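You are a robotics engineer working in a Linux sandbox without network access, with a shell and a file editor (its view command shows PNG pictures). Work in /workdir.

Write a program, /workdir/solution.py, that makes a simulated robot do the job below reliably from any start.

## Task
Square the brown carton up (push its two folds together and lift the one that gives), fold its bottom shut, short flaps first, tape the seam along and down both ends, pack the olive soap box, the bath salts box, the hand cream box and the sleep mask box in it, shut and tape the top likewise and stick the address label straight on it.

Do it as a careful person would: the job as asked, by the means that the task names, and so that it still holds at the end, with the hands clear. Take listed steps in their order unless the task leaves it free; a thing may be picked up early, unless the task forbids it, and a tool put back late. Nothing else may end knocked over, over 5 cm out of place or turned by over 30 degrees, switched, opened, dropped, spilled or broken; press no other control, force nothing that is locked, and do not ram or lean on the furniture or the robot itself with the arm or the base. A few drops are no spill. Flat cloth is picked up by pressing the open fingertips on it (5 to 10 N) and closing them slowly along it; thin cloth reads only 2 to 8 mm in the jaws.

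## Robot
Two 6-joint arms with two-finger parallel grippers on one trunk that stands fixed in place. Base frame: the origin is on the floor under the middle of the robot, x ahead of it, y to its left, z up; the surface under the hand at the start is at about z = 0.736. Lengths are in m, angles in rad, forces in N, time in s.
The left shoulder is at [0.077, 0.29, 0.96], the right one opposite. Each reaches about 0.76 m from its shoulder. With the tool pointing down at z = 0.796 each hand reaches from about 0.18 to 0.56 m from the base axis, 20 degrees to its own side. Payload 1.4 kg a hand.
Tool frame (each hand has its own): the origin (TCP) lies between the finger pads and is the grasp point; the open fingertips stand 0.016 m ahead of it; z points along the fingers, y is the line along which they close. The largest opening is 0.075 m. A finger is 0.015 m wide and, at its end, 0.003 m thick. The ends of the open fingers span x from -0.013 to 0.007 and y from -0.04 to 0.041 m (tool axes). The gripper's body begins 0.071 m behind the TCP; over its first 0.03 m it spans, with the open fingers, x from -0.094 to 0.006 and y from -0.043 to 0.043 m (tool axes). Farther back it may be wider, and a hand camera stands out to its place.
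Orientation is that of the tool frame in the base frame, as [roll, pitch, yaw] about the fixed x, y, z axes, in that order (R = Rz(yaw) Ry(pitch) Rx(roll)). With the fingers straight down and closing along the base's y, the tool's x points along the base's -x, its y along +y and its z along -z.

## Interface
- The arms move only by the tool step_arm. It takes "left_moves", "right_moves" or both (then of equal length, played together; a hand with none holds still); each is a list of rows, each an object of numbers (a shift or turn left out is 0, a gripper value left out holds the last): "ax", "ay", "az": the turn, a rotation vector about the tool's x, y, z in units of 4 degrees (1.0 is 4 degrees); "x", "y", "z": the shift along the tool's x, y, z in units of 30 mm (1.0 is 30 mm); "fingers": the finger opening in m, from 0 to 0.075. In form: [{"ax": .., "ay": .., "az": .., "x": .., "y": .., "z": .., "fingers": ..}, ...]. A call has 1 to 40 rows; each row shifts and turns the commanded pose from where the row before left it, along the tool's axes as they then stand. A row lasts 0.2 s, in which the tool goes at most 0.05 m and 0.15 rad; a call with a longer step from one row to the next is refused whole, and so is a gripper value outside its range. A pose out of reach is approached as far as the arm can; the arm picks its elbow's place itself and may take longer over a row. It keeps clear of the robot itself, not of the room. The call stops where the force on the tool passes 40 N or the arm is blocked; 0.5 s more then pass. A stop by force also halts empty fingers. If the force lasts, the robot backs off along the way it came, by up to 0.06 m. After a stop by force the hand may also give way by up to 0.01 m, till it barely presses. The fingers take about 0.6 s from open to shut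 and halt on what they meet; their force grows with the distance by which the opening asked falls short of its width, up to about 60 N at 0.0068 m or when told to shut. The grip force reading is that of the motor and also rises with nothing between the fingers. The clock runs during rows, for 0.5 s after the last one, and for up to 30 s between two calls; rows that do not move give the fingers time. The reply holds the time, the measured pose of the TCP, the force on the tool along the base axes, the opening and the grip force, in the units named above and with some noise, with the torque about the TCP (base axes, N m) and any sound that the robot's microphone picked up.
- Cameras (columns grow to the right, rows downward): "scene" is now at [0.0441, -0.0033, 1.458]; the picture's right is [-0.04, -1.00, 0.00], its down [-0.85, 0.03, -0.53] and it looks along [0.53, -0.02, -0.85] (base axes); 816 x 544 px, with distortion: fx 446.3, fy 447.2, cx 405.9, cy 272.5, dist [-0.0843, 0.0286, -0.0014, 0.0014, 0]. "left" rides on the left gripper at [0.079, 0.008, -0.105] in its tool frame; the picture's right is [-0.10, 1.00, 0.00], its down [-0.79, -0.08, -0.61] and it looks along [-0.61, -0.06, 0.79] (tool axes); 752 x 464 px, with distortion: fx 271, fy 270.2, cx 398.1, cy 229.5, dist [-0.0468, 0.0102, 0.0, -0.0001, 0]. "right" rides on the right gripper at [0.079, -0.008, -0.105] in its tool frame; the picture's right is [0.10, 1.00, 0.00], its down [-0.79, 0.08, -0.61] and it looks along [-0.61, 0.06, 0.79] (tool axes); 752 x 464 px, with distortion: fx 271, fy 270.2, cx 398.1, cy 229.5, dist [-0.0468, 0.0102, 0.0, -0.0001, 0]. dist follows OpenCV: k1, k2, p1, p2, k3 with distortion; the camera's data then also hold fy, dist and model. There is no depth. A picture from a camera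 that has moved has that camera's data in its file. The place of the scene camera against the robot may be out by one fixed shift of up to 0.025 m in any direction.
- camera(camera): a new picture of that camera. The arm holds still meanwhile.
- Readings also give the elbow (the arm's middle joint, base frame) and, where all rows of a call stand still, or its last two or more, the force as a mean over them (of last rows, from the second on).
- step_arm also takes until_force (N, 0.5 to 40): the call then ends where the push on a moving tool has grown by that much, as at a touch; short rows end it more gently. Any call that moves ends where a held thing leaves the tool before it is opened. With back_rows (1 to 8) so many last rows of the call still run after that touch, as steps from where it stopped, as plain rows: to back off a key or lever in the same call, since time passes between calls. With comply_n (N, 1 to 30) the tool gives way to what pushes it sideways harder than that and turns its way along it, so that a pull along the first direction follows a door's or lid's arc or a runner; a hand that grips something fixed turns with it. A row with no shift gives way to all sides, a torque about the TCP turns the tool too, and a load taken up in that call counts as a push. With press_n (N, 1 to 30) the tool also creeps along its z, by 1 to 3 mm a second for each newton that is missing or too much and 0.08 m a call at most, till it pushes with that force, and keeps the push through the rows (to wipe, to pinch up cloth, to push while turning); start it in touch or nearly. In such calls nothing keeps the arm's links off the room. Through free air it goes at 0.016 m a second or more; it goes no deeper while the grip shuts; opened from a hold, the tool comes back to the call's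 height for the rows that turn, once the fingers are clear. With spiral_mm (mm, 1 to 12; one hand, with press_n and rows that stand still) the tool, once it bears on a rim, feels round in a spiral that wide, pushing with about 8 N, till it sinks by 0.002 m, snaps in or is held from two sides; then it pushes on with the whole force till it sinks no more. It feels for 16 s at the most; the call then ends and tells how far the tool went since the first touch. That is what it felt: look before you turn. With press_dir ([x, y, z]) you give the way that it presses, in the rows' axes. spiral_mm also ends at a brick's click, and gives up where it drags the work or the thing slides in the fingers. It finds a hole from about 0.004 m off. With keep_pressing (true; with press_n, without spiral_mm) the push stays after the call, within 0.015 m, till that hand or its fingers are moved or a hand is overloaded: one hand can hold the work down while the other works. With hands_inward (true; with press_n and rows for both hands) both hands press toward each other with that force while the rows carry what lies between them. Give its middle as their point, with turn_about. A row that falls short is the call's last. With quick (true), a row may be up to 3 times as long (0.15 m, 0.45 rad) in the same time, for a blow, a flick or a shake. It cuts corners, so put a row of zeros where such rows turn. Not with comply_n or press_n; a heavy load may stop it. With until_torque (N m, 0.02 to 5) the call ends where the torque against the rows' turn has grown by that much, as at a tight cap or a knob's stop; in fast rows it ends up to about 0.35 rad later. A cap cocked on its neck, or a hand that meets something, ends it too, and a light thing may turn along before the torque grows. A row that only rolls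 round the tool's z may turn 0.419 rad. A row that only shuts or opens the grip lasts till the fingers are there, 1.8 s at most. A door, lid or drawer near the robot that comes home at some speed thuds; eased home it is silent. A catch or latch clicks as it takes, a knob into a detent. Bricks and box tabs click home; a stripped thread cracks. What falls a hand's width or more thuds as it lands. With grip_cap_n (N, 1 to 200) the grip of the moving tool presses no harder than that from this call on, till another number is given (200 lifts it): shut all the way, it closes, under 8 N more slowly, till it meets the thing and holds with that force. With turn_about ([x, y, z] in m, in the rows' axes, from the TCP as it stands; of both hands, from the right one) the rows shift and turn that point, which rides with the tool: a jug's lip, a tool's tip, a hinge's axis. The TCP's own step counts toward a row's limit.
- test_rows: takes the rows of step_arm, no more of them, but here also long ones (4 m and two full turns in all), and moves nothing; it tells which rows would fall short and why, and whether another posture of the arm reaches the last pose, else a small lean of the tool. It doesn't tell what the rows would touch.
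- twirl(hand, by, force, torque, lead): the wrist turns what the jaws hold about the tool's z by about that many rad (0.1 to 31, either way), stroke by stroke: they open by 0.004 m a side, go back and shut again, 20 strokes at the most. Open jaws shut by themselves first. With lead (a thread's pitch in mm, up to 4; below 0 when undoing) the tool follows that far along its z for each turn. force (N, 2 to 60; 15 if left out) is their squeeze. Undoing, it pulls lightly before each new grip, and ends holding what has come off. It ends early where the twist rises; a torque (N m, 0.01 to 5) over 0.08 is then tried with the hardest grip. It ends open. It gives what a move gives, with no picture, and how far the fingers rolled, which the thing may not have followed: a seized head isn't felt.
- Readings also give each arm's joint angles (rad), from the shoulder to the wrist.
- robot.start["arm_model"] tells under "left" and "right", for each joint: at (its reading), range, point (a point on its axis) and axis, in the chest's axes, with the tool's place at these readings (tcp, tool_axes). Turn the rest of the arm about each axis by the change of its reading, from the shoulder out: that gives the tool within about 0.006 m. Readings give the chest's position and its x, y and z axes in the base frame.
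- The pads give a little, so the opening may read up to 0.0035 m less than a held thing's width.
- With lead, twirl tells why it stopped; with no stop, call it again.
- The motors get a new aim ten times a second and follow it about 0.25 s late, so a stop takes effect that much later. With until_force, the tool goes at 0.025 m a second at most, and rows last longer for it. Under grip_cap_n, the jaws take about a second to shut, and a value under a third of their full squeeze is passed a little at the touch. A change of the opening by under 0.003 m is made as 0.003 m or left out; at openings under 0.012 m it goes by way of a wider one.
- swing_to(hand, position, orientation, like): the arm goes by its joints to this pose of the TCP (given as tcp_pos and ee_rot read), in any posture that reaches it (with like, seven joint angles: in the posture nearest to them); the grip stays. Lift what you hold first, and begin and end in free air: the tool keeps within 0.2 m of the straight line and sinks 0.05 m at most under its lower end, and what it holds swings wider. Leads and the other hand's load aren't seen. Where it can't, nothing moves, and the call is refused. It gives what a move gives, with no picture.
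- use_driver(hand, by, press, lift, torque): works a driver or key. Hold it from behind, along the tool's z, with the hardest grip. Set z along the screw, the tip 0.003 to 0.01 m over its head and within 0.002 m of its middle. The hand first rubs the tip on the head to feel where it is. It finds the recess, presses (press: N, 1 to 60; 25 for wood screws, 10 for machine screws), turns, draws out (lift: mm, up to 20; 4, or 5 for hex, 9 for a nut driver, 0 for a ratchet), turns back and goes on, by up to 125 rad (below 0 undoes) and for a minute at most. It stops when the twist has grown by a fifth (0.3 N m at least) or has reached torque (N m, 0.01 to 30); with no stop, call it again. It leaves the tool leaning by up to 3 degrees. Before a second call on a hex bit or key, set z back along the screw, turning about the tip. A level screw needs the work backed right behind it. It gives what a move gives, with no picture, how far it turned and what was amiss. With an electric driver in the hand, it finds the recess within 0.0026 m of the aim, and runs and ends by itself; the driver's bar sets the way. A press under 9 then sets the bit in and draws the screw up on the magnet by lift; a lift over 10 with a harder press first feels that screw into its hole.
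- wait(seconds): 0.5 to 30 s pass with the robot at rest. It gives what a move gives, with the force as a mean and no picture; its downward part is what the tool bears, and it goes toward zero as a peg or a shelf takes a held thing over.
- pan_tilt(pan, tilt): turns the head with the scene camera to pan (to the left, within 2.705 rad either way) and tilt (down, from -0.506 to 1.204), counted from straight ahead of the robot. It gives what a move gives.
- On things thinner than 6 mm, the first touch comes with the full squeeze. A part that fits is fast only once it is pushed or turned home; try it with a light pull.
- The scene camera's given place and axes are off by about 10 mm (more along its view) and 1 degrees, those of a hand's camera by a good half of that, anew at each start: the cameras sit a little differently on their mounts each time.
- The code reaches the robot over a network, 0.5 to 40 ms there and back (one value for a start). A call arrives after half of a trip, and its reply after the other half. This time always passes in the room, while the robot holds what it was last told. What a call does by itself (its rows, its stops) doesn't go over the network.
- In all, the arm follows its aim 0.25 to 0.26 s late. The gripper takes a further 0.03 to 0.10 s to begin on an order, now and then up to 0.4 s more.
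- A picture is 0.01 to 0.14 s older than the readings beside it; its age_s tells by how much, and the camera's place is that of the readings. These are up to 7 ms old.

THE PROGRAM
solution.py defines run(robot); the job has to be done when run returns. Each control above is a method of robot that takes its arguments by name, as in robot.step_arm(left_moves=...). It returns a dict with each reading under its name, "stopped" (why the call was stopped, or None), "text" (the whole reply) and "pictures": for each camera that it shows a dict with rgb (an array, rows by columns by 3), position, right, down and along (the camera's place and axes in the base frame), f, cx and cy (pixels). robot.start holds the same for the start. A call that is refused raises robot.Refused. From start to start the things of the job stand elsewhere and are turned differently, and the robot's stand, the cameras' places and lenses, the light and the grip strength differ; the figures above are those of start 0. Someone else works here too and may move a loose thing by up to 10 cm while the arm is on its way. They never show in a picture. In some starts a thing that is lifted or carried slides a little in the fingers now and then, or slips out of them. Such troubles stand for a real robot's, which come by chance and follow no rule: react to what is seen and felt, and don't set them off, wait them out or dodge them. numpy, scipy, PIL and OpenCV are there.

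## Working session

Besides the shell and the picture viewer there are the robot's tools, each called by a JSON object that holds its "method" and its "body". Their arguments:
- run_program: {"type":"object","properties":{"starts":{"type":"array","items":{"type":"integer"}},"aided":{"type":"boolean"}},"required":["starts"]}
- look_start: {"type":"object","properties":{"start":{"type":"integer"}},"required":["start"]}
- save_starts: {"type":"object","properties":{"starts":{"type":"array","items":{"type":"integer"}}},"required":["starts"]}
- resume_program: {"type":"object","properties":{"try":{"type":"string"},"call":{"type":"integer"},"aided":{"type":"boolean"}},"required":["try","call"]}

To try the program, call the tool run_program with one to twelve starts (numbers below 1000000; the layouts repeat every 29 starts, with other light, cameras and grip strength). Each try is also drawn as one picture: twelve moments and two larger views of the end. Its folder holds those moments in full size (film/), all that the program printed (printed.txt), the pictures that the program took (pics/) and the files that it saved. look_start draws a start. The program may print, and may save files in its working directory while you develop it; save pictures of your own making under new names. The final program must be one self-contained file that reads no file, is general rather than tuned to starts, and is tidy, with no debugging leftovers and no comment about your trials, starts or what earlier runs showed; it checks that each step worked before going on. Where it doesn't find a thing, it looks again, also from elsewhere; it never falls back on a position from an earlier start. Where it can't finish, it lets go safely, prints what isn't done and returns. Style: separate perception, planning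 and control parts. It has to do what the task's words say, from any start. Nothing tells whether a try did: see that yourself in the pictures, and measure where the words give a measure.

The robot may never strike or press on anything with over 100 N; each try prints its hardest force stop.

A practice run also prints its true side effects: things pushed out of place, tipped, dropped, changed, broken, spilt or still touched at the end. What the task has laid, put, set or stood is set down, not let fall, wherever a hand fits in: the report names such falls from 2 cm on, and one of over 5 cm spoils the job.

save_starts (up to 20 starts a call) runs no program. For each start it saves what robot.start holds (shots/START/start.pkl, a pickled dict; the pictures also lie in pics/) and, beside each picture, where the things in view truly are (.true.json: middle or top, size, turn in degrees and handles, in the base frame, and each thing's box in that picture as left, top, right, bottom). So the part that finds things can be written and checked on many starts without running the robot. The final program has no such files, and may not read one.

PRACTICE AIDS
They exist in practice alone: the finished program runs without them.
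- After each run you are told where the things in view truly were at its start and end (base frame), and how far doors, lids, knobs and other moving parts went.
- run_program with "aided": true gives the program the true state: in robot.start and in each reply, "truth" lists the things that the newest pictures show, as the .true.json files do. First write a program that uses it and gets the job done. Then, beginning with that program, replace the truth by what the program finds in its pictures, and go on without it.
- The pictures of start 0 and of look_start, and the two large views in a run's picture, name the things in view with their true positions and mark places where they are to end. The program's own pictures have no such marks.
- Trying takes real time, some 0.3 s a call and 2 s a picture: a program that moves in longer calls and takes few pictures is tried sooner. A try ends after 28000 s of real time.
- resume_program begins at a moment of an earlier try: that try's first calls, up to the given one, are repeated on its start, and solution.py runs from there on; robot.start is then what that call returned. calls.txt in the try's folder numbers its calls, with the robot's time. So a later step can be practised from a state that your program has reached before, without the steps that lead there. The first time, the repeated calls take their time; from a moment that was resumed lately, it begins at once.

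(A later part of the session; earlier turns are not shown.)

```bash
cd /workdir && cat src/10_control.py src/50_plan.py
```

```text
# ======================================================================================
# Control: moving the arms and taking pictures
# ======================================================================================

class View:
    """A picture with its camera."""

    def __init__(self, name, picture, q, give, widths):
        self.name, self.q, self.give, self.widths, self.rgb = name, q, give, widths, picture["rgb"]
        self.told = (np.array(picture["position"], float),
                     Rotation.from_matrix(np.column_stack([picture[k] for k in ("right", "down", "along")])).as_matrix())
        self.pose, self.hands, self.balls = self.told, {}, {}
        self.focal = vec(picture["f"], picture.get("fy", picture["f"]))
        self.centre = vec(picture["cx"], picture["cy"])
        self.dist = np.array(picture.get("dist", np.zeros(5)), float)

    def _distortion(self, x, y):
        k1, k2, p1, p2, k3 = self.dist
        r = np.minimum(x * x + y * y, 4.0)
        return 1 + r * (k1 + r * (k2 + r * k3)), 2 * p1 * x * y + p2 * (r + 2 * x * x), p1 * (r + 2 * y * y) + 2 * p2 * x * y

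    def project(self, points, pose=None):
        P = local(pose or self.pose, points)
        depth = np.maximum(P[..., 2], 1e-3)
        x, y = P[..., 0] / depth, P[..., 1] / depth
        gain, dx, dy = self._distortion(x, y)
        return np.stack([x * gain + dx, y * gain + dy], -1) * self.focal + self.centre

    def rays(self, pixels):
        xd, yd = np.moveaxis((np.asarray(pixels, float) - self.centre) / self.focal, -1, 0)
        x, y = xd, yd
        for _ in range(10):
            gain, dx, dy = self._distortion(x, y)
            x, y = (xd - dx) / gain, (yd - dy) / gain
        return np.stack([x, y, np.ones_like(x)], -1) @ self.pose[1].T

    def at_height(self, pixels, z):
        rays = self.rays(pixels)
        return self.pose[0] + rays * (z - self.pose[0][2]) / rays[..., 2:]


class Rig:
    """The robot, moved in true poses: makes up for the readings' errors, friction, loads and pushes."""

    ROW_SHIFT, ROW_TURN = 0.044, 0.135

    def __init__(self, robot):
        self.robot, self.reading = robot, robot.start
        self.arm = {hand: TrueArm(hand) for hand in HANDS}
        self.mount = {name: np.zeros(6) for name in HANDS + ("scene",)}
        self.home = {hand: self.read_joints(hand) for hand in HANDS}
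        self.sent = {hand: self.read_pose(hand) for hand in HANDS}
        self.aim = {hand: self.pose(hand) for hand in HANDS}
        self.lead = {hand: np.zeros(6) for hand in HANDS}
        self.trim = {hand: np.zeros(6) for hand in HANDS}
        self.load = {hand: (0.0, TIP) for hand in HANDS}
        self.point = {hand: TIP for hand in HANDS}
        self.held = {hand: np.zeros((0, 4)) for hand in HANDS}

    def call(self, name, **arguments):
        reply = getattr(self.robot, name)(**arguments)
        if "left_tcp_pos" in reply:
            self.reading = reply
        return reply

    def read_pose(self, hand):
        return (np.array(self.reading[hand + "_tcp_pos"]),
                Rotation.from_euler("xyz", self.reading[hand + "_ee_rot"]).as_matrix())

    def read_joints(self, hand):
        coarse = np.array(self.reading[hand + "_joint angles"])[[0, 1, 3, 4, 5, 6]]
        fine = NOMINAL[hand].joints(self.read_pose(hand))
        return fine if np.abs(fine - coarse).max() < 0.02 else coarse

    def torques(self, hand):
        """What loads the motors, from how far they are off their commands."""
        return STIFFNESS * np.clip(self.read_joints(hand) - NOMINAL[hand].joints(self.sent[hand]), -0.4, 0.4)

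    def joints(self, hand):
        return self.arm[hand].from_reading(self.read_joints(hand)) + GIVE * self.torques(hand)

    def pose(self, hand):
        return self.arm[hand].forward(self.joints(hand))

    def width(self, hand):
        return self.reading[hand + "_grip_width"]

    def where(self, hand):
        """The place of the hand's working point."""
        return place(self.pose(hand), self.point[hand])

    def lag(self, hand):
        """Where the working point is, less where it was aimed."""
        return self.where(hand) - place(self.aim[hand], self.point[hand])

    def push(self, hand):
        """The force that the working point exerts, from the motors' loads."""
        arm, q, (weight, centre) = self.arm[hand], self.joints(hand), self.load[hand]
        torques = -self.torques(hand) - STIFFNESS * self.lead[hand] - arm.jacobian(q, centre).T @ (weight * UP)
        trust = 1 / vec(0.4, 0.6, 0.5, 0.07, 0.07, 0.07)
        return np.linalg.lstsq(arm.jacobian(q, self.point[hand]).T * trust[:, None], torques * trust, rcond=None)[0]

    def look(self, name="scene"):
        picture = self.call("camera", camera=name)["pictures"][name]
        view = View(name, picture, {hand: self.read_joints(hand) for hand in HANDS},
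                    {hand: GIVE * self.torques(hand) for hand in HANDS}, {hand: self.width(hand) for hand in HANDS})
        self.correct(view)
        return view

    def correct(self, view, hands=HANDS):
        """Give a view the true poses of its camera and of the hands."""
        for hand in hands:
            q = self.arm[hand].from_reading(view.q[hand]) + view.give[hand]
            view.hands[hand] = self.arm[hand].forward(q)
            if hands is HANDS:
                view.balls[hand] = self.arm[hand].balls(q, view.widths[hand])
        mount = self.mount[view.name]
        view.pose = compose(view.told, (mount[:3], turn(mount[3:])))
        if view.name != "scene":
            view.pose = compose(view.hands[view.name], compose(invert(NOMINAL[view.name].forward(view.q[view.name])), view.pose))

    def turn_head(self, pan, tilt):
        self.call("pan_tilt", pan=float(pan), tilt=float(tilt))

    def wait(self, seconds):
        self.call("wait", seconds=float(seconds))

    def strain(self, hand, q, force):
        """How far the commands must lie beyond these joint angles to carry the hand's load and push with a force."""
        arm, (weight, centre) = self.arm[hand], self.load[hand]
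        return (arm.jacobian(q, centre).T @ (weight * UP) + arm.jacobian(q, self.point[hand]).T @ force) * (1 / STIFFNESS + GIVE)

    def _commands(self, hand, poses):
        """What to command for these true poses, with the lead that overcomes each joint's friction."""
        arm = self.arm[hand]
        before, lead, commands, leads = arm.joints(self.aim[hand]), self.lead[hand], [], []
        for pose in poses:
            q = arm.joints(pose)
            friction = vec(0.005, 0.006, 0.009, 0.009, 0.007, 0.006)
            friction[1] += 0.0011 * abs(arm.gravity_torques(q)[1])
            lead = np.clip(lead + 3.0 * (q - before), -friction, friction)
            wanted = arm.to_reading(q) + lead + self.trim[hand] + self.strain(hand, q, push_of(pose))
            wanted[2] = max(wanted[2], 0.3)
            commands.append(NOMINAL[hand].forward(np.clip(wanted, JOINT_MIN + 0.003, JOINT_MAX - 0.003)))
            leads.append(lead)
            before = q
        return commands, leads

    def anchor(self, hand):
        """Make the robot's commanded pose known again, where the hand now is."""
        self.aim[hand], self.lead[hand], self.trim[hand] = self.pose(hand), np.zeros(6), np.zeros(6)
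        command = self._commands(hand, [self.aim[hand]])[0][0]
        try:
            self.call("swing_to", hand=hand, position=command[0].tolist(), like=self.reading[hand + "_joint angles"],
                      orientation=Rotation.from_matrix(command[1]).as_euler("xyz").tolist())
            self.sent[hand] = command
        except self.robot.Refused:
            self.sent[hand] = self.read_pose(hand)

    def follow(self, paths, fingers=None, hold=0):
        """Play a pose per row for each hand named. False if the robot stopped on the way."""
        count = max(len(path) for path in paths.values()) + hold
        paths = {hand: list(path) + [path[-1]] * (count - len(path)) for hand, path in paths.items()}
        plans = {hand: self._commands(hand, path) for hand, path in paths.items()}
        steps = []
        for i in range(count):
            ends = {hand: (plan[0][i - 1] if i else self.sent[hand], plan[0][i]) for hand, plan in plans.items()}
            parts = int(max(np.max(np.divide(apart(*pair), (0.049, 0.147))) for pair in ends.values())) + 1
            steps += [(i, {hand: blend(*pair, (k + 1) / parts) for hand, pair in ends.items()}) for k in range(parts)]
        for first in range(0, len(steps), 40):
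            moves = {hand + "_moves": [] for hand in paths}
            for i, step in steps[first:first + 40]:
                for hand, command in step.items():
                    shift, R = compose(invert(self.sent[hand]), command)
                    row = dict(zip(("x", "y", "z", "ax", "ay", "az"), np.r_[shift / 0.03, deg(turn_of(R)) / 4].tolist()))
                    if fingers and hand in fingers:
                        row["fingers"] = float(np.clip(fingers[hand], 0.0, OPEN))
                    moves[hand + "_moves"].append(row)
                    self.sent[hand], self.aim[hand], self.lead[hand] = command, paths[hand][i], plans[hand][1][i]
            reply = self.call("step_arm", **moves)
            if reply["stopped"] or "out of reach" in reply["text"]:
                for hand in paths:
                    self.sent[hand] = self.read_pose(hand)
                    self.anchor(hand)
                return False
        return True

    def move(self, step=0.03, fingers=None, hold=0, **ways):
        """Move each hand named in straight lines through its poses, the hands in step with each other."""
        ways = {hand: way if isinstance(way, list) else [way] for hand, way in ways.items()}
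        legs = max(len(way) for way in ways.values())
        ways = {hand: [self.aim[hand]] + way + [way[-1]] * (legs - len(way)) for hand, way in ways.items()}
        limit = (min(step, self.ROW_SHIFT), min(5 * step, self.ROW_TURN))
        paths = {hand: [] for hand in ways}
        for i in range(legs):
            rows = 1 + int(max(max(*np.divide(apart(way[i], way[i + 1]), limit), norm(push_of(way[i]) - push_of(way[i + 1])) / 3)
                               for way in ways.values()))
            for hand, way in ways.items():
                paths[hand] += [blend(way[i], way[i + 1], (k + 1) / rows) for k in range(rows)]
        return self.follow(paths, fingers, hold)

    def sweep(self, step=0.04, fingers=None, **ways):
        """Move each hand named evenly in its joints through these joint angles: for long ways through free air."""
        limit = (min(step, self.ROW_SHIFT), min(5 * step, self.ROW_TURN))
        paths = {}
        for hand, way in ways.items():
            arm, path = self.arm[hand], [self.aim[hand]]
            for a, b in zip([arm.joints(self.aim[hand])] + way, way):
                dense = [arm.forward(a + (b - a) * t) for t in np.linspace(0, 1, 2 + int(np.abs(b - a).max() / 0.015))]
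                for pose, following in zip(dense[1:], dense[2:]):
                    if np.max(np.divide(apart(path[-1], following), limit)) > 1:
                        path.append(pose)
                path += [dense[-1]] * 2
            paths[hand] = path[1:-1]
        return self.follow(paths, fingers)

    def grip(self, rows=4, **openings):
        return self.follow({hand: [self.aim[hand]] * rows for hand in openings}, openings)

    def settle(self, *hands, rounds=2, within=0.0015):
        """In free air: trim the commands until the hands are where they are aimed."""
        for _ in range(rounds):
            off = [hand for hand in hands if norm(self.lag(hand)) > within or apart(self.pose(hand), self.aim[hand])[1] > 0.012]
            if not off:
                return
            for hand in off:
                error = self.arm[hand].joints(self.aim[hand]) - self.joints(hand)
                self.trim[hand], self.lead[hand] = np.clip(self.trim[hand] + error, -0.25, 0.25), self.lead[hand] + 3 * error
            self.follow({hand: [self.aim[hand]] for hand in off})


# ======================================================================================
# Planning: what is in the way, and ways round it
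# ======================================================================================

TRUNK = [((vec(*middle), np.eye(3)), vec(*half)) for middle, half in (
    ((-0.1, 0.0, 0.6), (0.245, 0.53, 0.295)), ((-0.03, 0.0, 1.2), (0.09, 0.07, 0.3)), ((0.0, 0.0, 1.45), (0.13, 0.12, 0.12)))]


def box_gaps(boxes, centres):
    """The distance of each point from each box, below 0 inside; boxes by points."""
    middles, axes, halves = boxes
    beyond = np.abs((centres[None] - middles[:, None]) @ axes) - halves[:, None]
    return norm(np.maximum(beyond, 0), axis=2) + np.minimum(beyond.max(2), 0)


def stacked(boxes):
    return tuple(np.array(part) for part in zip(*[(pose[0], pose[1], half) for pose, half in boxes]))


class Space:
    """The room that the arms have: between the table, the robot itself and the things, given as boxes."""

    def __init__(self, rig, table, boxes, touch=(), **widths):
        """The fingertips and what they hold may meet the boxes in `touch`, and then the table too."""
        self.arm, self.strain, self.table, self.held = rig.arm, rig.strain, table, dict(rig.held)
        self.widths = {hand: widths.get(hand, rig.width(hand)) for hand in HANDS}
        self.boxes, self.touch = stacked(TRUNK + list(boxes) + list(touch)), len(touch)
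        self.resting = {hand: self.balls(hand, rig.joints(hand)) for hand in HANDS}

    def balls(self, hand, q):
        centres, radii = self.arm[hand].balls(q, self.widths[hand])
        held = self.held[hand]
        return np.vstack([place(self.arm[hand].forward(q), held[:, :3]), centres]) if len(held) else centres, np.r_[held[:, 3], radii]

    def gap(self, hand, balls):
        """The least distance of an arm's balls to the things, the table, the trunk and its own upper arm."""
        (centres, radii), held, shoulder = balls, len(self.held[hand]), self.arm[hand].shoulder
        gaps = np.vstack([self.table.clearance(centres), box_gaps(self.boxes, centres), centres[:, 2] - self.table.height]) - radii
        if self.touch:
            gaps[-1 - self.touch:, np.r_[:held + 4, held + len(FINGER_BALLS) + np.arange(4)]] = 1.0
        foot = np.vstack([centres[-5:], shoulder, shoulder - 0.05 * UP])
        return min(gaps.min(), (cdist(centres[:-14], foot).min(1) - radii[:-14]).min() - 0.058)

    @staticmethod
    def between(a, b):
        """By how much two arms' balls are farther apart than the robot's guard demands."""
        return (cdist(a[0], b[0]) - b[1] - a[1][:, None]).min() - 0.018

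    def ease(self, alone=False, **ways):
        """How far the worst of these poses is from a collision or an arm's limits, in m; below 0 it fails.

        The poses of two hands go in pairs. A hand that is not named stays where it is, or with `alone` gives way."""
        ways = {hand: way if isinstance(way, list) else [way] for hand, way in ways.items()}
        joints = {hand: [self.arm[hand].inverse(pose) for pose in way] for hand, way in ways.items()}
        least = 0.1 * min(self.arm[hand].margin(*solution) for hand in ways for solution in joints[hand])
        if least < -0.03:
            return least
        balls = {hand: [self.balls(hand, q) for q, _ in joints[hand]] for hand in ways}
        gaps = [self.gap(hand, one) for hand in ways for one in balls[hand]]
        if len(ways) > 1:
            commanded = [[self.arm[hand].balls(q + self.strain(hand, q, push_of(pose)), self.widths[hand]) if len(pose) > 2 else one
                          for pose, (q, _), one in zip(ways[hand], joints[hand], balls[hand])] for hand in ways]
            for a, b in (balls.values(), commanded):
                gaps += [self.between(a[min(k, len(a) - 1)], b[min(k, len(b) - 1)]) for k in range(max(len(a), len(b)))]
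        elif not alone:
            gaps += [self.between(one, self.resting[OTHER[hand]]) for hand in ways for one in balls[hand]]
        return min(least, min(gaps) if min(gaps) > 0 else 0.03 * np.tanh(min(gaps) / 0.03))

    def route(self, hand, start, goal, margin=0.02):
        """Joint angles to pass on the way from start to goal, found by growing two random trees; None if there is none."""
        def gap(q):
            balls = self.balls(hand, q)
            return min(self.gap(hand, balls), self.between(balls, self.resting[OTHER[hand]]))

        ends = [(q, min(margin, gap(q)) - 0.002) for q in (start, goal)]

        def reach(a, b):
            """How far it is free from a toward b, as a fraction."""
            count = 1 + int(np.abs((b - a) * (1, 1, 1, 0.6, 0.5, 0.4)).max() / 0.035)
            for k in range(1, count + 1):
                q = a + (b - a) * k / count
                if gap(q) < min(margin, *(least + 0.03 * norm(q - end) for end, least in ends)):
                    return (k - 1) / count
            return 1.0

        if reach(start, goal) == 1:
            return [goal]
        rng, trees = np.random.default_rng(0), [[[start]], [[goal]]]
        low, high = JOINT_MIN + self.arm[hand].offset + 0.03, JOINT_MAX + self.arm[hand].offset - 0.03
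        low[2] = 0.45
        for attempt in range(600):
            target = np.clip(rng.normal(start + (goal - start) * rng.random(), 0.25 + attempt / 300), low, high)
            for tree in trees[::1 - 2 * (attempt % 2)]:
                branch = min(tree, key=lambda branch: norm(branch[-1] - target))
                part = reach(branch[-1], target)
                if part == 0:
                    break
                target = branch[-1] + (target - branch[-1]) * part
                tree.append(branch + [target])
            if part == 1:
                stops = trees[0][-1] + trees[1][-1][-2::-1]
                stops = [a + (b - a) * t for a, b in zip(stops, stops[1:]) for t in (0, 1 / 3, 2 / 3)] + [goal]
                way = [0]
                while way[-1] < len(stops) - 1:
                    way.append(next((k for k in range(len(stops) - 1, way[-1] + 1, -1)
                                     if reach(stops[way[-1]], stops[k]) == 1), way[-1] + 1))
                return [stops[k] for k in way[1:]]
        return None

    def viewpoints(self, hand, target, count, distances=(0.28, 0.48), margin=0.06):
        """Joint angles, as unlike each other as can be, at which a hand's camera sees a point beside its own fingers."""
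        rng, found = np.random.default_rng(1), []
        eye, along, down = vec(0.079, 0.008 * SIDE[hand], -0.105), vec(-0.61, -0.06 * SIDE[hand], 0.79), vec(-0.79, 0.0, -0.61)
        for _ in range(6000):
            R = tool(rng.uniform(-130, 130), rng.uniform(-10, 60), rng.uniform(-70, 70))
            sight = R @ unit(along + rng.uniform(-0.5, -0.2) * down + rng.uniform(-0.4, 0.4) * Y)
            pose = holding(target - rng.uniform(*distances) * sight, R, eye)
            if sight[2] < -0.5 and self.arm[hand].slack(pose) > 0.12:
                q = self.arm[hand].joints(pose)
                balls = self.balls(hand, q)
                if min(self.gap(hand, balls), self.between(balls, self.resting[OTHER[hand]])) > margin:
                    found.append(q)
                    if len(found) == 15 * count:
                        break
        chosen = found[:1]
        while len(chosen) < min(count, len(found)):
            chosen.append(found[cdist(found, chosen).min(1).argmax()])
        return chosen
```

```bash
cd /workdir && cat src/20_pictures.py src/30_calib.py
```

```text
# ======================================================================================
# Perception: colours, the table and what stands on it
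# ======================================================================================

def sample(image, pixels):
    """An image's values at pixels of any shape."""
    flat = np.clip(np.reshape(pixels, (-1, 2)), -10, 1e4).astype(np.float32)
    padded = np.zeros((len(flat) // 256 * 256 + 256, 2), np.float32)
    padded[:len(flat)] = flat
    values = cv2.remap(image, padded.reshape(-1, 256, 2), None, cv2.INTER_LINEAR, borderValue=0)
    return values.reshape((-1,) + image.shape[2:])[:len(flat)].reshape(np.shape(pixels)[:-1] + image.shape[2:])


def log_colours(view, blur=0.7):
    return np.log(cv2.GaussianBlur(view.rgb.astype(np.float32), (0, 0), blur) + 6)


def shades(view, blur=0.9):
    """Brightness, warmth and greenness of each pixel, on a log scale, so that a colour cast only shifts them."""
    return log_colours(view, blur) @ np.float32([(1 / 3, 1, -0.5), (1 / 3, 0, 1), (1 / 3, -1, -0.5)])


def likeness(colours, colour, hue=0.09, light=0.35):
    """1 where log colours are like a colour, falling to 0; differences in brightness count less."""
    difference = colours - np.float32(colour)
    brightness = difference.mean(-1)
    tint = norm(difference - brightness[..., None], axis=-1)
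    return np.exp(-0.5 * ((tint / hue) ** 2 + (brightness / light) ** 2)).astype(np.float32)


def within(values, low, high, soft):
    """1 between two bounds and 0 outside, with slopes that wide."""
    return np.clip(np.minimum(values - low, high - values) / soft + 0.5, 0, 1).astype(np.float32)


def unhidden(view):
    """1 where a picture shows the room and not the arms."""
    rows, columns = view.rgb.shape[:2]
    rays = view.rays(np.stack(np.meshgrid(np.arange(1.5, columns, 4), np.arange(1.5, rows, 4)), -1))
    rays /= norm(rays, axis=-1, keepdims=True)
    mask = np.ones(rays.shape[:2], np.float32)
    for hand, (centres, radii) in view.balls.items():
        first = len(hand_balls(0)) if hand == view.name else 0
        to = centres[first:] - view.pose[0]
        mask *= (rays @ to.T < np.sqrt(np.maximum(np.sum(to ** 2, 1) - (radii[first:] + 0.006) ** 2, 0))).all(-1)
    mask = cv2.resize(mask, (columns, rows), interpolation=cv2.INTER_NEAREST)
    if view.name != "scene":
        pose, width = view.hands[view.name], view.widths[view.name]
        body = [(x, y, z) for x in (-0.09, 0.004) for y in (-0.05, 0.05) for z in (-0.09, -0.066)]
        parts = [body] + [[(x, s * (width / 2 + y), z) for x, y, z in (
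            (0.012, -0.005, 0.022), (0.012, 0.011, 0.022), (0.0, 0.042, -0.06), (0.0, -0.005, -0.07),
            (-0.08, -0.005, -0.07), (-0.015, -0.005, 0.016))] for s in (-1, 1)]
        for part in parts:
            corners = np.clip(view.project(place(pose, part)), -2000, 2000).astype(np.int32)
            cv2.fillConvexPoly(mask, cv2.convexHull(corners), 0)
    mask[:3] = mask[-3:] = mask[:, :3] = mask[:, -3:] = 0
    return mask


def plan_grid(pitch, height):
    """Points of a level grid over all that the arms reach."""
    x, y = np.meshgrid(np.arange(0.1, 1.0, pitch), np.arange(-1.0, 0.7, pitch), indexing="ij")
    return np.stack([x, y, np.full_like(x, height)], -1)


def coolest_common(values):
    """Of some shades, the coolest that is common: that of the table top."""
    bins = np.arange(-1.5, 1.5, 0.02)
    counts = ndimage.gaussian_filter1d(np.histogram(values[:, 1], bins)[0].astype(float), 2)
    peaks = (counts == ndimage.maximum_filter1d(counts, 5)) & (counts > 0.25 * counts.max())
    return np.median(values[np.abs(values[:, 1] - bins[peaks.argmax()]) < 0.1], 0)


class Picture:
    """A view with its shades counted from that of the table, which shows at some of the points `bare`."""

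    def __init__(self, view, bare, usual=None):
        self.view, self.open, plain = view, unhidden(view), shades(view)
        pixels = view.project(bare)
        values = sample(plain, pixels)[sample(self.open, pixels) > 0.99]
        self.base = coolest_common(values) if len(values) > 40 else np.zeros(3) if usual is None else usual
        self.light, self.warm, self.green = np.moveaxis(plain - np.float32(self.base), -1, 0).copy()

    def table(self):
        return within(self.warm + 0.08 * self.light, -0.075, 0.07, 0.04) * within(self.green, -0.055, 0.055, 0.04) * within(self.light, -0.7, 0.33, 0.1)

    def board(self):
        return within(self.warm, 0.42, 2.0, 0.2) * within(self.green, -0.15, 0.25, 0.1)

    def white(self):
        return within(self.warm, 0.1, 0.4, 0.05) * within(self.green, -0.09, 0.09, 0.04) * within(self.light, 0.1, 3.0, 0.2)

    def dark(self):
        return within(self.warm, 0.05, 0.25, 0.04) * within(self.green, -0.09, 0.09, 0.04) * within(self.light, -3.0, -0.3, 0.15)

    def red(self):
        return within(self.warm, 0.5, 4.0, 0.2) * within(self.green, -2.0, -0.15, 0.1)

    def orange(self):
        return within(self.warm, 0.88, 4.0, 0.15) * within(self.green, -0.15, 2.0, 0.1)

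    def print_of(self, name):
        """1 where the main colour of one of the goods shows."""
        warm, green = self.warm, self.green
        margins = ((green - 0.12, green - 0.33 * warm - 0.02),
                   (-0.11 - green, 0.3 - warm, -green + 0.5 * warm - 0.05),
                   (warm - 0.6, 0.3 * (green + 0.1 * self.light - 0.13), 0.33 * warm - green),
                   (-0.1 - warm, green - 0.5 * warm + 0.03))[GOODS.index(name)]
        return within(np.min(margins, 0), 0.0, 9.0, 0.03)


class Table:
    """The table top's height and outline, and the room that is taken by whatever stands on it."""

    CELL, LEVELS = 0.01, 30

    def __init__(self, picture, height):
        self.height, self.cells = height, plan_grid(self.CELL, height)
        seen = sample(picture.table() * picture.open, picture.view.project(self.cells)) > 0.5
        labels, _ = ndimage.label(ndimage.binary_opening(seen, np.ones((3, 3))))
        sizes = np.bincount(labels.ravel(), minlength=2)
        sizes[0] = 0
        top = (sizes > max(150, sizes.max() / 8))[labels]
        if not top.any():
            raise Unfinished("the table is not in sight")
        self.bare = self.cells[top]
        self.outline = ConvexHull(self.bare[:, :2]).equations
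        self.carve([picture])

    def inset(self, points):
        """How far inside the table's outline points are."""
        return -(np.asarray(points)[..., :2] @ self.outline[:, :2].T + self.outline[:, 2]).max(-1)

    def carve(self, pictures, known=()):
        """Find the room taken by things other than the known boxes.

        Wherever a camera sees through to the table or to a low known thing nothing is, and nothing floats above that."""
        behind = np.maximum.accumulate(self.inset(self.cells) > 0.03, 0)
        for pose, half in known:
            behind &= (np.abs(local(pose, self.cells)) - half)[..., :2].max(-1) > 0.015
        points = self.cells[behind][:, None] + np.outer(np.arange(self.LEVELS) + 0.8, self.CELL * UP)
        empty = np.zeros(points.shape[:2], bool)
        for picture in pictures:
            clear, low = np.float32(picture.table() > 0.5), 0 * picture.open
            for pose, half in known:
                if half[2] < 0.025 and local(picture.view.pose, corners((pose, half)))[:, 2].min() > 0.03:
                    cv2.fillConvexPoly(low, cv2.convexHull(np.int32(picture.view.project(corners((pose, half + 0.006))))), 1)
            pixels = picture.view.project(points)
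            empty |= sample(cv2.erode(clear * picture.open, np.ones((5, 5))), pixels) > 0.5
            empty[:, 7:] |= sample(cv2.erode((clear + low) * picture.open, np.ones((5, 5))), pixels[:, 7:]) > 0.5
        self.heights = np.zeros(behind.shape, int)
        self.heights[behind] = np.minimum.accumulate(~empty, 1).sum(1)
        self.heights = ndimage.grey_opening(self.heights, (2, 2))
        air = np.arange(self.LEVELS + 12) >= self.heights[..., None]
        self.distances = (ndimage.distance_transform_edt(air) - ndimage.distance_transform_edt(~air) - air) * self.CELL

    def clearance(self, points):
        """How far points are from the unknown things."""
        return ndimage.map_coordinates(self.distances, ((points - self.cells[0, 0]) / self.CELL - 0.8 * UP).T, order=1, mode="nearest")


# ======================================================================================
# Perception: the flat carton, and the robot's own errors
# ======================================================================================

def nudged(pose, x):
    """A pose shifted by x[:3] and turned on the spot by x[3:]."""
    return pose[0] + x[:3], turn(x[3:6]) @ pose[1]


def flat_outline():
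    """Points on the outline of the flat carton's upper face and in its slits, their normals, and which are slits."""
    half, slit = (LONG + SHORT) / 2, (SHORT - LONG) / 2
    short, long = SHORT_HINGE + FLAP, LONG_HINGE + FLAP
    lines = [((-half, -0.046), (-half, 0.046), -X, False), ((half, -0.05), (half, 0.05), X, False)]
    for s in (-1, 1):
        lines += [((INSET - half, s * short), (slit - INSET, s * short), s * Y, False),
                  ((slit + INSET, s * long), (half - INSET, s * long), s * Y, False),
                  ((INSET - half, s * 0.05), (INSET - half, s * short), -X, False),
                  ((half - INSET, s * 0.054), (half - INSET, s * long), X, False),
                  ((slit, s * 0.055), (slit, s * 0.122), X, True)]
    points, normals, slits = [], [], []
    for a, b, normal, is_slit in lines:
        count = int(norm(np.subtract(a, b)) / 0.008)
        for x, y in np.linspace(a, b, 2 * count + 1)[1::2]:
            points.append((x, y, np.interp(x, (-half, slit), (0.008, 0.0136))))
            normals.append(normal)
            slits.append(is_slit)
    return np.array(points), np.array(normals), np.array(slits)


def across(view, points, along, pose=None):
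    """Pixels of points on lines, and the unit normals of those lines in the picture."""
    pixels = view.project(points, pose)
    tangent = view.project(points + 0.002 * along, pose) - pixels
    tangent /= np.maximum(norm(tangent, axis=1), 1e-9)[:, None]
    return pixels, np.column_stack([-tangent[:, 1], tangent[:, 0]])


def sight_flat_carton(view, carton, reaches=(50, 50, 35, 20, 10, 5, 3, 3)):
    """The camera's pose in the flat carton's frame and its weights, from the carton's outline; None if unclear."""
    points, normals, slits = flat_outline()
    colours, visible = log_colours(view, 0.6), unhidden(view)
    smooth = cv2.GaussianBlur(view.rgb.astype(np.float32), (0, 0), 0.5)
    start = compose(invert(carton), view.pose)
    inside = view.project([(x, y, 0.013) for x in np.arange(-0.14, 0.15, 0.02) for y in np.arange(-0.08, 0.09, 0.02)], start)
    board = sample(colours, inside)[sample(visible, inside) > 0.99]
    board = board[board[:, 0] - board[:, 2] > 0.2]
    if len(board) < 10:
        return None
    alike = likeness(colours, np.median(board, 0))
    x = np.zeros(6)
    for reach in reaches:
        pose = nudged(start, x)
        pixels, n = across(view, points, np.cross(normals, UP), pose)
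        n *= np.sign(np.sum(n * (view.project(points + 0.002 * normals, pose) - pixels), 1))[:, None]
        coarse = reach > 5
        pitch, k = (1.0 if coarse else 0.25), 6
        offsets = np.arange(-reach - k * pitch, reach + k * pitch + 0.01, pitch)
        lines = pixels[:, None] + n[:, None] * offsets[:, None]
        shown, profile = sample(visible, lines) > 0.99, sample(smooth, lines)
        inner = sample(alike, lines) if coarse else -norm(profile - profile[:, :4].mean(1, keepdims=True), axis=2) / 40
        sums, j = np.cumsum(np.pad(inner, ((0, 0), (1, 0))), 1), np.arange(k, len(offsets) - k)
        score = (sums[:, j] - sums[:, j - k] - sums[:, j + k + 1] + sums[:, j + 1]) / k
        grey = profile[slits].mean(2)
        score[slits] = 0 if coarse else (grey[:, j - k] + grey[:, j + k] - 2 * grey[:, j]) / 60
        score *= shown[:, j - k] & shown[:, j] & shown[:, j + k]
        best = score.argmax(1)
        good = (score.max(1) > 0.3) & (coarse | ((best > 0) & (best < len(j) - 1)))
        if good.sum() < 30:
            return None
        found, sigma = (pixels + n * offsets[j[best]][:, None])[good], max(reach / 8, 0.4)

        def misses(x):
            return np.sum((view.project(points[good], nudged(start, x)) - found) * n[good], 1)

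        fit = least_squares(lambda x: np.r_[misses(x) / sigma, x / np.repeat([0.04, 0.12], 3)], x, loss="cauchy", x_scale=0.01)
        x = fit.x
    close = np.abs(misses(x)) < 1
    if close.sum() < 60:
        return None
    J = fit.jac[:len(close)][close]
    covariance = 4 * np.linalg.inv(J.T @ J + 1e-3 * np.eye(6)) + np.diag(np.repeat([0.0006, 0.002], 3) ** 2)
    return nudged(start, x), np.linalg.inv(np.linalg.cholesky(covariance))


def fingertip_model(width):
    return np.array([(0.004, s * (width / 2 + 0.002), 0.016) for s in (-1, 1)])


def find_fingertips(views):
    """Pixels of the two open fingertips, from pictures of one hand camera with changing backgrounds."""
    view = views[0]
    pose = NOMINAL[view.name].forward(view.q[view.name])
    colours = np.array([log_colours(v, 0.6) for v in views])
    tips = []
    for tip in fingertip_model(view.widths[view.name]):
        root = view.project(place(pose, tip * vec(-2.0, 1.15, -1.25)), view.told).astype(int)
        x0, y0 = view.project(place(pose, tip), view.told).astype(int) - (35, 40)
        own = np.median(colours[:, root[1] - 3:root[1] + 4, root[0] - 3:root[0] + 4], axis=(1, 2))
        finger = np.mean([likeness(c[y0:y0 + 85, x0:x0 + 70], o, 0.1, 0.4) for c, o in zip(colours, own)], 0)
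        floor, peak = np.median(finger[:10]), np.percentile(finger[-15:], 90)
        _, labels = cv2.connectedComponents(np.uint8(finger > (floor + peak) / 2))
        label = np.bincount(labels[-1], minlength=2)[1:].argmax() + 1
        rows, columns = np.nonzero(labels == label)
        if not len(rows) or rows.min() < 3 or np.sum(rows == rows.min() + 2) > 12:
            return None
        tips.append((columns[rows <= rows.min() + 2].mean() + x0, rows.min() + y0 - 0.5))
    return np.array(tips)


def calibrate(rig, carton, sightings, tips):
    """Fit the robot's errors and the flat carton's pose to sightings of the carton and of the fingertips."""
    per_arm = np.r_[rad([0.4, 0.4, 0.4, 2.5, 2.0, 2.5]), 0.003, 0.005, 0.002, 0.005, 0.005, 0.007, rad([0.5] * 3)]
    spread = np.r_[per_arm, per_arm, [0.012] * 3, rad([1.2] * 3), 0.03, 0.03, 0.02, 0.1]

    def adopt(x):
        for hand, errors in zip(HANDS, (x[:15], x[15:30])):
            arm, home = TrueArm(hand, offset=errors[:6]), rig.home[hand]
            at_home = NOMINAL[hand].forward(home)[0] - arm.forward(arm.from_reading(home))[0]
            rig.arm[hand], rig.mount[hand] = TrueArm(hand, at_home + errors[6:9], errors[:6]), errors[9:]
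        rig.mount["scene"] = x[30:36]
        return carton[0] + x[36:39], rot_z(x[39]) @ carton[1]

    def misses(z):
        frame = invert(adopt(z * spread))
        parts = [z]
        for view, (seen, weights) in sightings:
            rig.correct(view, [] if view.name == "scene" else [view.name])
            p, R = compose(frame, view.pose)
            parts.append(weights @ np.r_[p - seen[0], turn_of(R @ seen[1].T)])
        for view, pixels in tips:
            rig.correct(view, [] if view.name == "scene" else [view.name])
            parts.append((view.project(place(view.hands[view.name], fingertip_model(view.widths[view.name]))) - pixels).ravel() / 1.2)
        return np.concatenate(parts)

    fit = least_squares(misses, np.zeros(len(spread)), loss="soft_l1", f_scale=1.5, max_nfev=15)
    return adopt(fit.x * spread), np.sqrt(np.mean(fit.fun[len(spread):] ** 2))
```

```bash
cd /workdir && cat src/35_outlines.py dev/collect.py tmp/hm.py tmp/cal.py dev/data.py dev/build.py dev/mk.sh dev/dry.py dev/v.py
```

```text
# ======================================================================================
# Perception: the goods, the tape gun and the label, by their outlines
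# ======================================================================================

def covered(view, image, parts):
    """The sum of an image over the outline of some convex parts, given by their corners."""
    outlines = [np.clip(view.project(part), -500, 1500) for part in parts]
    pixels = np.vstack(outlines)
    (x0, y0), (x1, y1) = np.maximum(pixels.min(0), 0).astype(int), np.maximum(pixels.max(0) + 2, 0).astype(int)
    window = image[y0:y1, x0:x1]
    mask = np.zeros(window.shape, np.uint8)
    for outline in outlines if mask.size else ():
        cv2.fillConvexPoly(mask, cv2.convexHull(np.int32(8 * (outline - (x0, y0)) + 0.5)), 1, shift=3)
    return float(np.vdot(window, mask))


def facing(pictures, point, count):
    """The pictures that show a point best: unhidden, from near and from above."""
    def worth(picture):
        view, away = picture.view, picture.view.pose[0] - point
        shown = sample(picture.open, view.project(point + 0.03 * CORNERS)).mean()
        return (shown * max(unit(away)[2], 0.2)) ** 2 * view.focal[0] / max(norm(away), 0.3)

    return sorted((picture for picture in pictures if worth(picture) > 0), key=worth, reverse=True)[:count]


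def fit_outline(shape, sights, starts, spread, prior=0.01):
    """The numbers at which the parts shape(numbers) cover the most evidence, and the mean evidence under them.

    A sight is a picture, its evidence from -1 to 1, and the indices of the parts that this is about."""
    def sums(x, images):
        parts = shape(x)
        return vec(*(covered(picture.view, image, [parts[k] for k in which]) for (picture, _, which), image in zip(sights, images)))

    evidence, shown = [picture.open * image for picture, image, _ in sights], [picture.open for picture, _, _ in sights]
    areas = sums(starts[0], shown) + 200
    weights = 1 / np.sqrt(areas) / np.sqrt(areas).sum()

    def cover(x):
        return 0.001 / prior * weights @ sums(x, evidence)

    x, _ = max((search(cover, start, spread, np.inf, 15 + 4 * len(start), 1) for start in starts), key=lambda found: found[1])
    return x, weights @ sums(x, evidence) / (weights @ (sums(x, shown) + 50))


def plan_view(pictures, mask, grid):
    """The mean of a mask over the pictures that show each point of a grid."""
    total, count = np.zeros((2,) + grid.shape[:-1], np.float32)
    for picture in pictures:
        pixels = picture.view.project(grid)
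        total += sample(mask(picture) * picture.open, pixels)
        count += sample(picture.open, pixels)
    return total / (count + 0.15 * len(pictures))


def peak(grid, scores):
    return grid[np.unravel_index(scores.argmax(), scores.shape)]


def find_goods(name, pictures, table, known=None):
    """One of the boxes as it lies on the table: pose, with x along its length, and half sizes; or None.

    A box that is `known` has kept its size and the face that it lies on."""
    grid = plan_grid(0.005, table.height + 0.025)
    votes = plan_view(pictures, lambda picture: picture.print_of(name), grid) * (table.inset(grid) > -0.02)
    votes = cv2.GaussianBlur(votes, (0, 0), 3) - cv2.GaussianBlur(votes, (0, 0), 12)
    votes -= cv2.dilate(plan_view(pictures, Picture.red, grid), np.ones((19, 19)))
    middle = peak(grid, votes if known is None else votes / (1 + (norm(grid - known[0][0], axis=-1) / 0.2) ** 2))
    sights = []
    for picture in facing(pictures, middle, 6):
        foreign = [picture.print_of(other) for other in GOODS if other != name] + [picture.dark()] + [picture.board()] * (name != GOODS[2])
        table_top = cv2.morphologyEx(picture.table(), cv2.MORPH_OPEN, np.ones((5, 5)))
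        sights.append((picture, np.maximum(0.4 - 0.6 * np.max(foreign, 0) - 1.2 * table_top, 2 * picture.print_of(name) - 1), [0]))
    if not sights or votes.max() < 0.08:
        return None

    def box(x):
        return (vec(x[0], x[1], table.height + x[5]), rot_z(x[2])), np.abs(x[3:]) if known is None else known[1]

    half = vec(0.038, 0.022, 0.016) if known is None else known[1]
    x, quality = fit_outline(lambda x: [corners(box(x))], sights, [(*middle[:2], yaw, *half) for yaw in rad([0, 60, 120])],
                             (0.012, 0.012, 0.5, *[0.004 if known is None else 0.0] * 3))
    if x[4] > x[3]:
        x[2:5] = x[2] + SQUARE, x[4], x[3]
    return box(x) if quality > 0.3 else None


def gun_sights(pictures, pose):
    """The evidence for the tape gun near a pose: for its handle with its roll, and for its handle with its hub."""
    sights = []
    for picture in facing(pictures, pose[0], 4):
        red, orange, table = picture.red(), picture.orange(), picture.table()
        hub = local(pose, picture.view.pose[0])[2] > 0.04
        sights += [(picture, 1.4 * np.maximum(red, orange) - 0.6 * table - 0.4, [0, 1]), (picture, 1.7 * red - 0.3 * table - 0.7, [0, 2][:1 + hub])]
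    return sights


def find_gun(pictures, table):
    """The pose of the tape gun as it lies on the table, or None."""
    grid = plan_grid(0.005, table.height + 2 * GUN_HEIGHT)
    red, orange = (plan_view(pictures, mask, grid) * (table.inset(grid) > -0.1) for mask in (Picture.red, Picture.orange))
    hub = peak(grid, cv2.GaussianBlur(red, (0, 0), 4) * cv2.GaussianBlur(orange, (0, 0), 9))
    yaw = max(rad(np.arange(0, 360, 4)), key=lambda yaw: sample(red, (place(
        (hub, rot_z(yaw)), HANDLE[0][0] - ROLL + np.outer(np.linspace(-0.06, 0.06, 20), X)) - grid[0, 0])[:, 1::-1] / 0.005).sum())

    def pose(x):
        return vec(x[0], x[1], table.height + GUN_HEIGHT) - rot_z(x[2]) @ ROLL, rot_z(x[2])

    sights = gun_sights(pictures, pose((*hub[:2], yaw)))
    if not sights:
        return None
    x, quality = fit_outline(lambda x: [place(pose(x), part) for part in GUN_PARTS], sights, [(*hub[:2], yaw)], (0.01, 0.01, 0.1), 0.002)
    return pose(x) if quality > 0.45 else None


def find_rectangle(grid, inside, around, half):
    """The pose in a level grid of the rectangle that best holds one mask and is ringed by another, and how well, up to 2."""
    pitch = grid[1, 0, 0] - grid[0, 0, 0]
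    steps = np.arange(-int(norm(half) / pitch) - 6, int(norm(half) / pitch) + 7) * pitch
    offsets = np.stack(np.meshgrid(steps, steps, [0.0], indexing="ij"), -1)[:, :, 0]
    found = []
    for yaw in rad(np.arange(-90, 90, 3)):
        beyond = (np.abs(offsets @ rot_z(yaw)) - half)[..., :2].max(-1)
        scores = sum(cv2.filter2D(np.float32(mask), -1, np.float32(kernel / kernel.sum()))
                     for mask, kernel in ((inside, beyond < 0), (around, (beyond > 0) & (beyond < 0.022))))
        found.append(((peak(grid, scores), rot_z(yaw)), scores.max()))
    return max(found, key=lambda one: one[1])


def fit_label(pictures, guess, spread):
    """The label's pose near a guess, level, with the spread of its x, y, z and turn; or None."""
    def pose(x):
        return guess[0] + x[:3], guess[1] @ rot_z(x[3])

    sights = [(picture, 2 * cv2.morphologyEx(picture.white(), cv2.MORPH_CLOSE, np.ones((11, 11))) - 1, [0])
              for picture in facing(pictures, guess[0], 4)]
    if not sights:
        return None
    x, quality = fit_outline(lambda x: [corners((pose(x), LABEL_HALF))], sights, [np.zeros(4)], spread, 0.002)
    return pose(x) if quality > 0.4 else None


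def find_label(pictures, table):
    """The label's pose on its feeder, or None."""
    grid = plan_grid(0.005, table.height + 2 * FEEDER[1][2])
    white, dark = (plan_view(pictures, mask, grid) * (table.inset(grid) > 0) for mask in (Picture.white, Picture.dark))
    return fit_label(pictures, find_rectangle(grid, white - dark / 2, dark - white, LABEL_HALF)[0], (0.01, 0.01, 0.0005, 0.15))


def find_flat_carton(picture, table):
    """The flat carton's rough pose, or None: on the table under its middle, x from the fold beside the upper short wall."""
    grid = plan_grid(0.005, table.height + 0.01)
    pixels = picture.view.project(grid)
    board = sample(picture.board() * within(picture.light, -0.6, 0.4, 0.2), pixels) * (table.inset(grid) > -0.02)
    board = np.where(sample(picture.open, pixels) > 0.5, board, 0.3)
    (middle, R), score = find_rectangle(grid, board, -board, FLAT_HALF)

    def slit_light(pose):
        lines = [[(x, y, 0.012) for y in np.arange(0.06, 0.115, 0.004)] for x in (SHORT - LONG) / 2 + np.arange(-0.016, 0.017, 0.001)]
        return sum(sample(picture.light, picture.view.project(place(pose, lines * vec(1, s, 1)))).mean(1).min() for s in (-1, 1))

    return min(((middle - 0.01 * UP, rot_z(half) @ R) for half in (0, np.pi)), key=slit_light) if score > 0.45 else None
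from dev import *
import time
REST={'left':(vec(.18,.52,1.0),tool(55,10)),'right':(vec(.17,-.55,1.0),tool(-60,10))}
def collect(robot):
    rig=Rig(robot);t0=time.process_time()
    for h in HANDS: rig.anchor(h)
    rig.sweep(**{h:[rig.arm[h].joints(REST[h])] for h in HANDS});rig.turn_head(-.2,1.0);v=rig.look();V=[v]
    p=Picture(v,plan_grid(.01,.736)[25:55,50:130].reshape(-1,3));T=Table(p,.736);f=find_flat_carton(p,T);F=true_flat(robot.T)
    if f is None or apart(f,F)[1]>.2: print('FLAT MISSED');f=F
    m=np.zeros(p.open.shape,np.float32);cv2.fillConvexPoly(m,cv2.convexHull(np.int32(v.project(place(f,[(a*.205,b*.145,.01) for a in(-1,1) for b in(-1,1)])))),1);T.carve([(p,m,0*m)])
    G=plan_grid(.005,.77);px=v.project(G);red=G[(sample(p.green,px)<-.22)&(sample(p.warm,px)>.7)&(T.inset(G)>0)].mean(0)
    tg={'left':np.mean([t['centre'] for n,t in robot.T.items() if n.endswith('box')],0),'right':red}
    for h in HANDS:
        S=Space(rig,T,[]);q=rig.joints(h)
        for Q in (S.viewpoints(h,f[0],8),S.viewpoints(h,tg[h],3,(.3,.4)),[rig.arm[h].joints(REST[h])]):
            print(len(Q),end=' ');last=len(Q)==1
            while Q:
                g=Q.pop(int(np.argmin([np.abs(a-q).sum() for a in Q])));w=S.route(h,q,g,.05)
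                if w is None: print('noroute');continue
                rig.sweep(**{h:w});q=g
                if not last: V.append(rig.look(h))
    V.append(rig.look());snap(rig,'seen',f);print('cpu',round(time.process_time()-t0))
import sys,time; sys.path.insert(0,'/workdir/dev')
from data import *
def one(s):
    rig,f,P,T,tb=pics(s);B={n:find_goods(n,P,tb) for n in GOODS};g=find_gun(P,tb);l=find_label(P,tb)
    K=list(B.values())+within_frame(g,GUN_BOXES)+within_frame(l,[FEEDER])+[(l,LABEL_HALF)];tb.carve(P,K[:-1]+[(f,FLAT_HALF),(l,LABEL_HALF+.03*UP)]+within_frame(g,[GUN_ROOM]));near=lambda n,r:tb.heights[norm((tb.cells-T[n]['centre'])[...,:2],axis=-1)<r];print(s,near('twine spool',.015).min(),near('twine spool',.06).max(),near('note pad',.06).max(),near('red tape gun',.13).max(),end=' | ',flush=True)
    pickle.dump((rig,f,B,g,l,tb,{p.view.name:p.base for p in P}),open('/workdir/tmp/world%d.pkl'%s,'wb'))
    h=tb.heights;im=cv2.applyColorMap(np.uint8(np.clip(h*12,0,255)),cv2.COLORMAP_JET);im[h==0]=200;im[(h==0)&(tb.inset(tb.cells)>0)]=255
    z=2.2;im=cv2.resize(im,None,fx=z,fy=z,interpolation=cv2.INTER_NEAREST);px=lambda p:np.int32(((p-tb.cells[0,0])[:,1::-1]*100+.5)*z)
    for b in K+[(f,FLAT_HALF)]: cv2.polylines(im,[cv2.convexHull(px(corners(b)))],True,(0,0,0))
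    cv2.drawMarker(im,tuple(px(np.array([[.42,-.16,0]]))[0]),(0,0,255),0,9)
    return im[::-1,::-1][10:-10,35:-25].copy()
mont(pmap(one),'/workdir/tmp/m0.png',5,1,list(range(29)))
import os;os.environ['OPENBLAS_NUM_THREADS']='1'
import sys,time; sys.path.insert(0,'/workdir/dev')
from data import *
def one(s):
    rig,f,V,T=raw(s);t0=time.process_time();tips=[]
    moved=[n for n in T if 'centre' in T[n] and max([0]+[norm(np.subtract(v.truth[n]['centre'],T[n]['centre'])) for v in V if n in v.truth])>.003] 
    for h in HANDS:
        W=[v for v in V if v.name==h];t=find_fingertips(W)
        if t is not None: tips.append((W[0],t))
    for reaches in [(50,50,35,20,10,5,3,3),(10,5,3,3)]:
        S=[(v,sight_flat_carton(v,f,reaches)) for v in V];S=[x for x in S if x[1]]
        f,rms=calibrate(rig,f,S,tips)
        for v in V: rig.correct(v)
    F=true_flat(T);c=true_carton(T);F=(vec(*c.pose[0][:2],F[0][2]),F[1])
    pickle.dump((rig.arm,rig.mount,f),open('/workdir/tmp/cal%d.pkl'%s,'wb'))
    return '%2d tips%d n %s rms %.2f err mm %s yaw %.1f cpu %.0f %s'%(s,len(tips),[sum(v.name==n for v,_ in S) for n in('scene',)+HANDS],rms,np.round((f[0]-F[0])*1000),deg(wrap(heading(f[1][:,0])-heading(c.pose[1][:,0]))),time.process_time()-t0,moved)
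print('\n'.join(pmap(one)))
names={}
for s in range(29):
    for n,t in raw(s)[3].items():
        if not n.startswith('brown carton '): names.setdefault(n,[]).append(t.get('size'))
for n,v in names.items(): print(n,len(v),np.min(v,0),np.max(v,0))
from dev import *
def sdir(s): return os.path.dirname(sorted(glob.glob('/workdir/runs/0[56][901]_start%d/snap_seen.pkl'%s))[-1])
def raw(s):
    d=sdir(s);rig,f,n,T=pickle.load(open(d+'/snap_seen.pkl','rb'));V=[loadview(x) for x in sorted(glob.glob(d+'/view_*.pkl'))];return rig,f,V,T
def cal(s):
    "calibrated rig, flat pose, views, truth"
    rig,f,V,T=raw(s);rig.arm,rig.mount,f=pickle.load(open('/workdir/tmp/cal%d.pkl'%s,'rb'))
    for v in V: rig.correct(v)
    for h in HANDS: rig.aim[h]=rig.pose(h)
    return rig,f,V,T
def pmap(f,xs=range(29)):
    import multiprocessing as mp
    cv2.setNumThreads(1)
    with mp.Pool(2) as p: return p.map(f,xs,1)
CORN=np.array(list(itertools.product((-1,1),repeat=3)),float)
def pics(s):
    rig,f,V,T=cal(s);p=Picture(V[-1],plan_grid(.01,.736)[25:55,50:130].reshape(-1,3));tb=Table(p,f[0][2])
    return rig,f,[Picture(v,tb.bare) for v in V],T,tb
def gauge(f,T):
    "maps true poses into the calibrated frame"
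    c=true_carton(T);return compose(f,invert((vec(*c.pose[0][:2],true_flat(T)[0][2]),rot_z(heading(c.pose[1][:,0])))))
import glob
def source(): return ''.join(open(f).read() for f in sorted(glob.glob('/workdir/src/*.py')))
if __name__=='__main__': open('/workdir/solution.py','w').write(source())
#!/bin/bash
{ echo "import sys; sys.path.insert(0,'/workdir/dev')"; echo "from dev import *"; cat; cat <<'X'
def run(robot):
    try: exp(Spy(robot))
    except Unfinished as e: print("UNFINISHED",e)
    finally: robot.pan_tilt(pan=2.6,tilt=-0.5)
X
} > /workdir/solution.py
"dry run of solution.py with an ideal robot: prints slack warnings only"
import sys;sys.path.insert(0,'/workdir/dev')
import dev
from dev import *
def follow(s,paths,fingers=None,hold=0):
    for h,p in paths.items():
        sl=min(s.arm[h].slack(x) for x in p)
        if sl<0: print('  path slack',h,round(sl,2))
        s.aim[h]=p[-1]
        if fingers and h in fingers: s.reading[h+'_grip_width']=fingers[h]
    return True
Rig.follow=follow;Rig.pose=lambda s,h:s.aim[h];Rig.settle=lambda s,*a,**k:None;Rig.look=lambda s,n='scene':types.SimpleNamespace(truth=s.robot.T);Rig.turn_head=lambda *a:None;Rig.wait=lambda *a:None
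Rig.joints=lambda s,h:s.arm[h].joints(s.aim[h]);dev.cstate=lambda rig,cam=0,guess=None,tag='':guess
Rig.anchor=lambda *a:None;dev.gunerr=lambda *a:None;dev.regun=lambda r,t:t;dev.show=lambda *a,**k:None;dev.state=lambda rig,*a,**k:rig.robot.T;dev.snap=lambda *a,**k:None
ns={};exec(open('/workdir/solution.py').read(),ns);ns['exp'](types.SimpleNamespace(T={},now={},n=0))
from dev import *
import argparse
ap=argparse.ArgumentParser();ap.add_argument('run',nargs='?');ap.add_argument('-s',default=':');ap.add_argument('-c',type=int,default=4);ap.add_argument('-z',type=float,default=1);ap.add_argument('--hz',type=float);ap.add_argument('--crop',default='250,60,750,440');ap.add_argument('--hcrop');ap.add_argument('-n');ap.add_argument('-k');ap.add_argument('--noflip',action='store_true')
a=ap.parse_args()
run=a.run or sorted(os.listdir('/workdir/runs'))[-1]
fs=sorted(glob.glob(rundir(run)+'/view_*.pkl'))
if a.k: fs=[f for f in fs if any((lambda r:int(r[0])<=int(f[-8:-4])<=int(r[-1]))(k.split('-')) for k in a.k.split(','))]
V=[loadview(f) for f in fs]
if a.n: V=[v for v in V if v.name in a.n.split(',')]
V=eval('V[%s]'%a.s);ims=[]
for v in V:
    im=bgr(v);cr=a.crop if v.name=='scene' else a.hcrop;z=a.z if v.name=='scene' else (a.hz or a.z*(1 if a.hcrop else .665))
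    if cr: x0,y0,x1,y1=map(int,cr.split(','));im=im[y0:y1,x0:x1]
    if v.name!='scene' and not a.noflip: im=im[::-1,::-1]
    ims.append(cv2.resize(im,None,fx=z,fy=z,interpolation=cv2.INTER_CUBIC if z>1 else cv2.INTER_AREA))
mont(ims,'/workdir/tmp/m0.png',min(a.c,len(ims)),1,[v.n for v in V])
```

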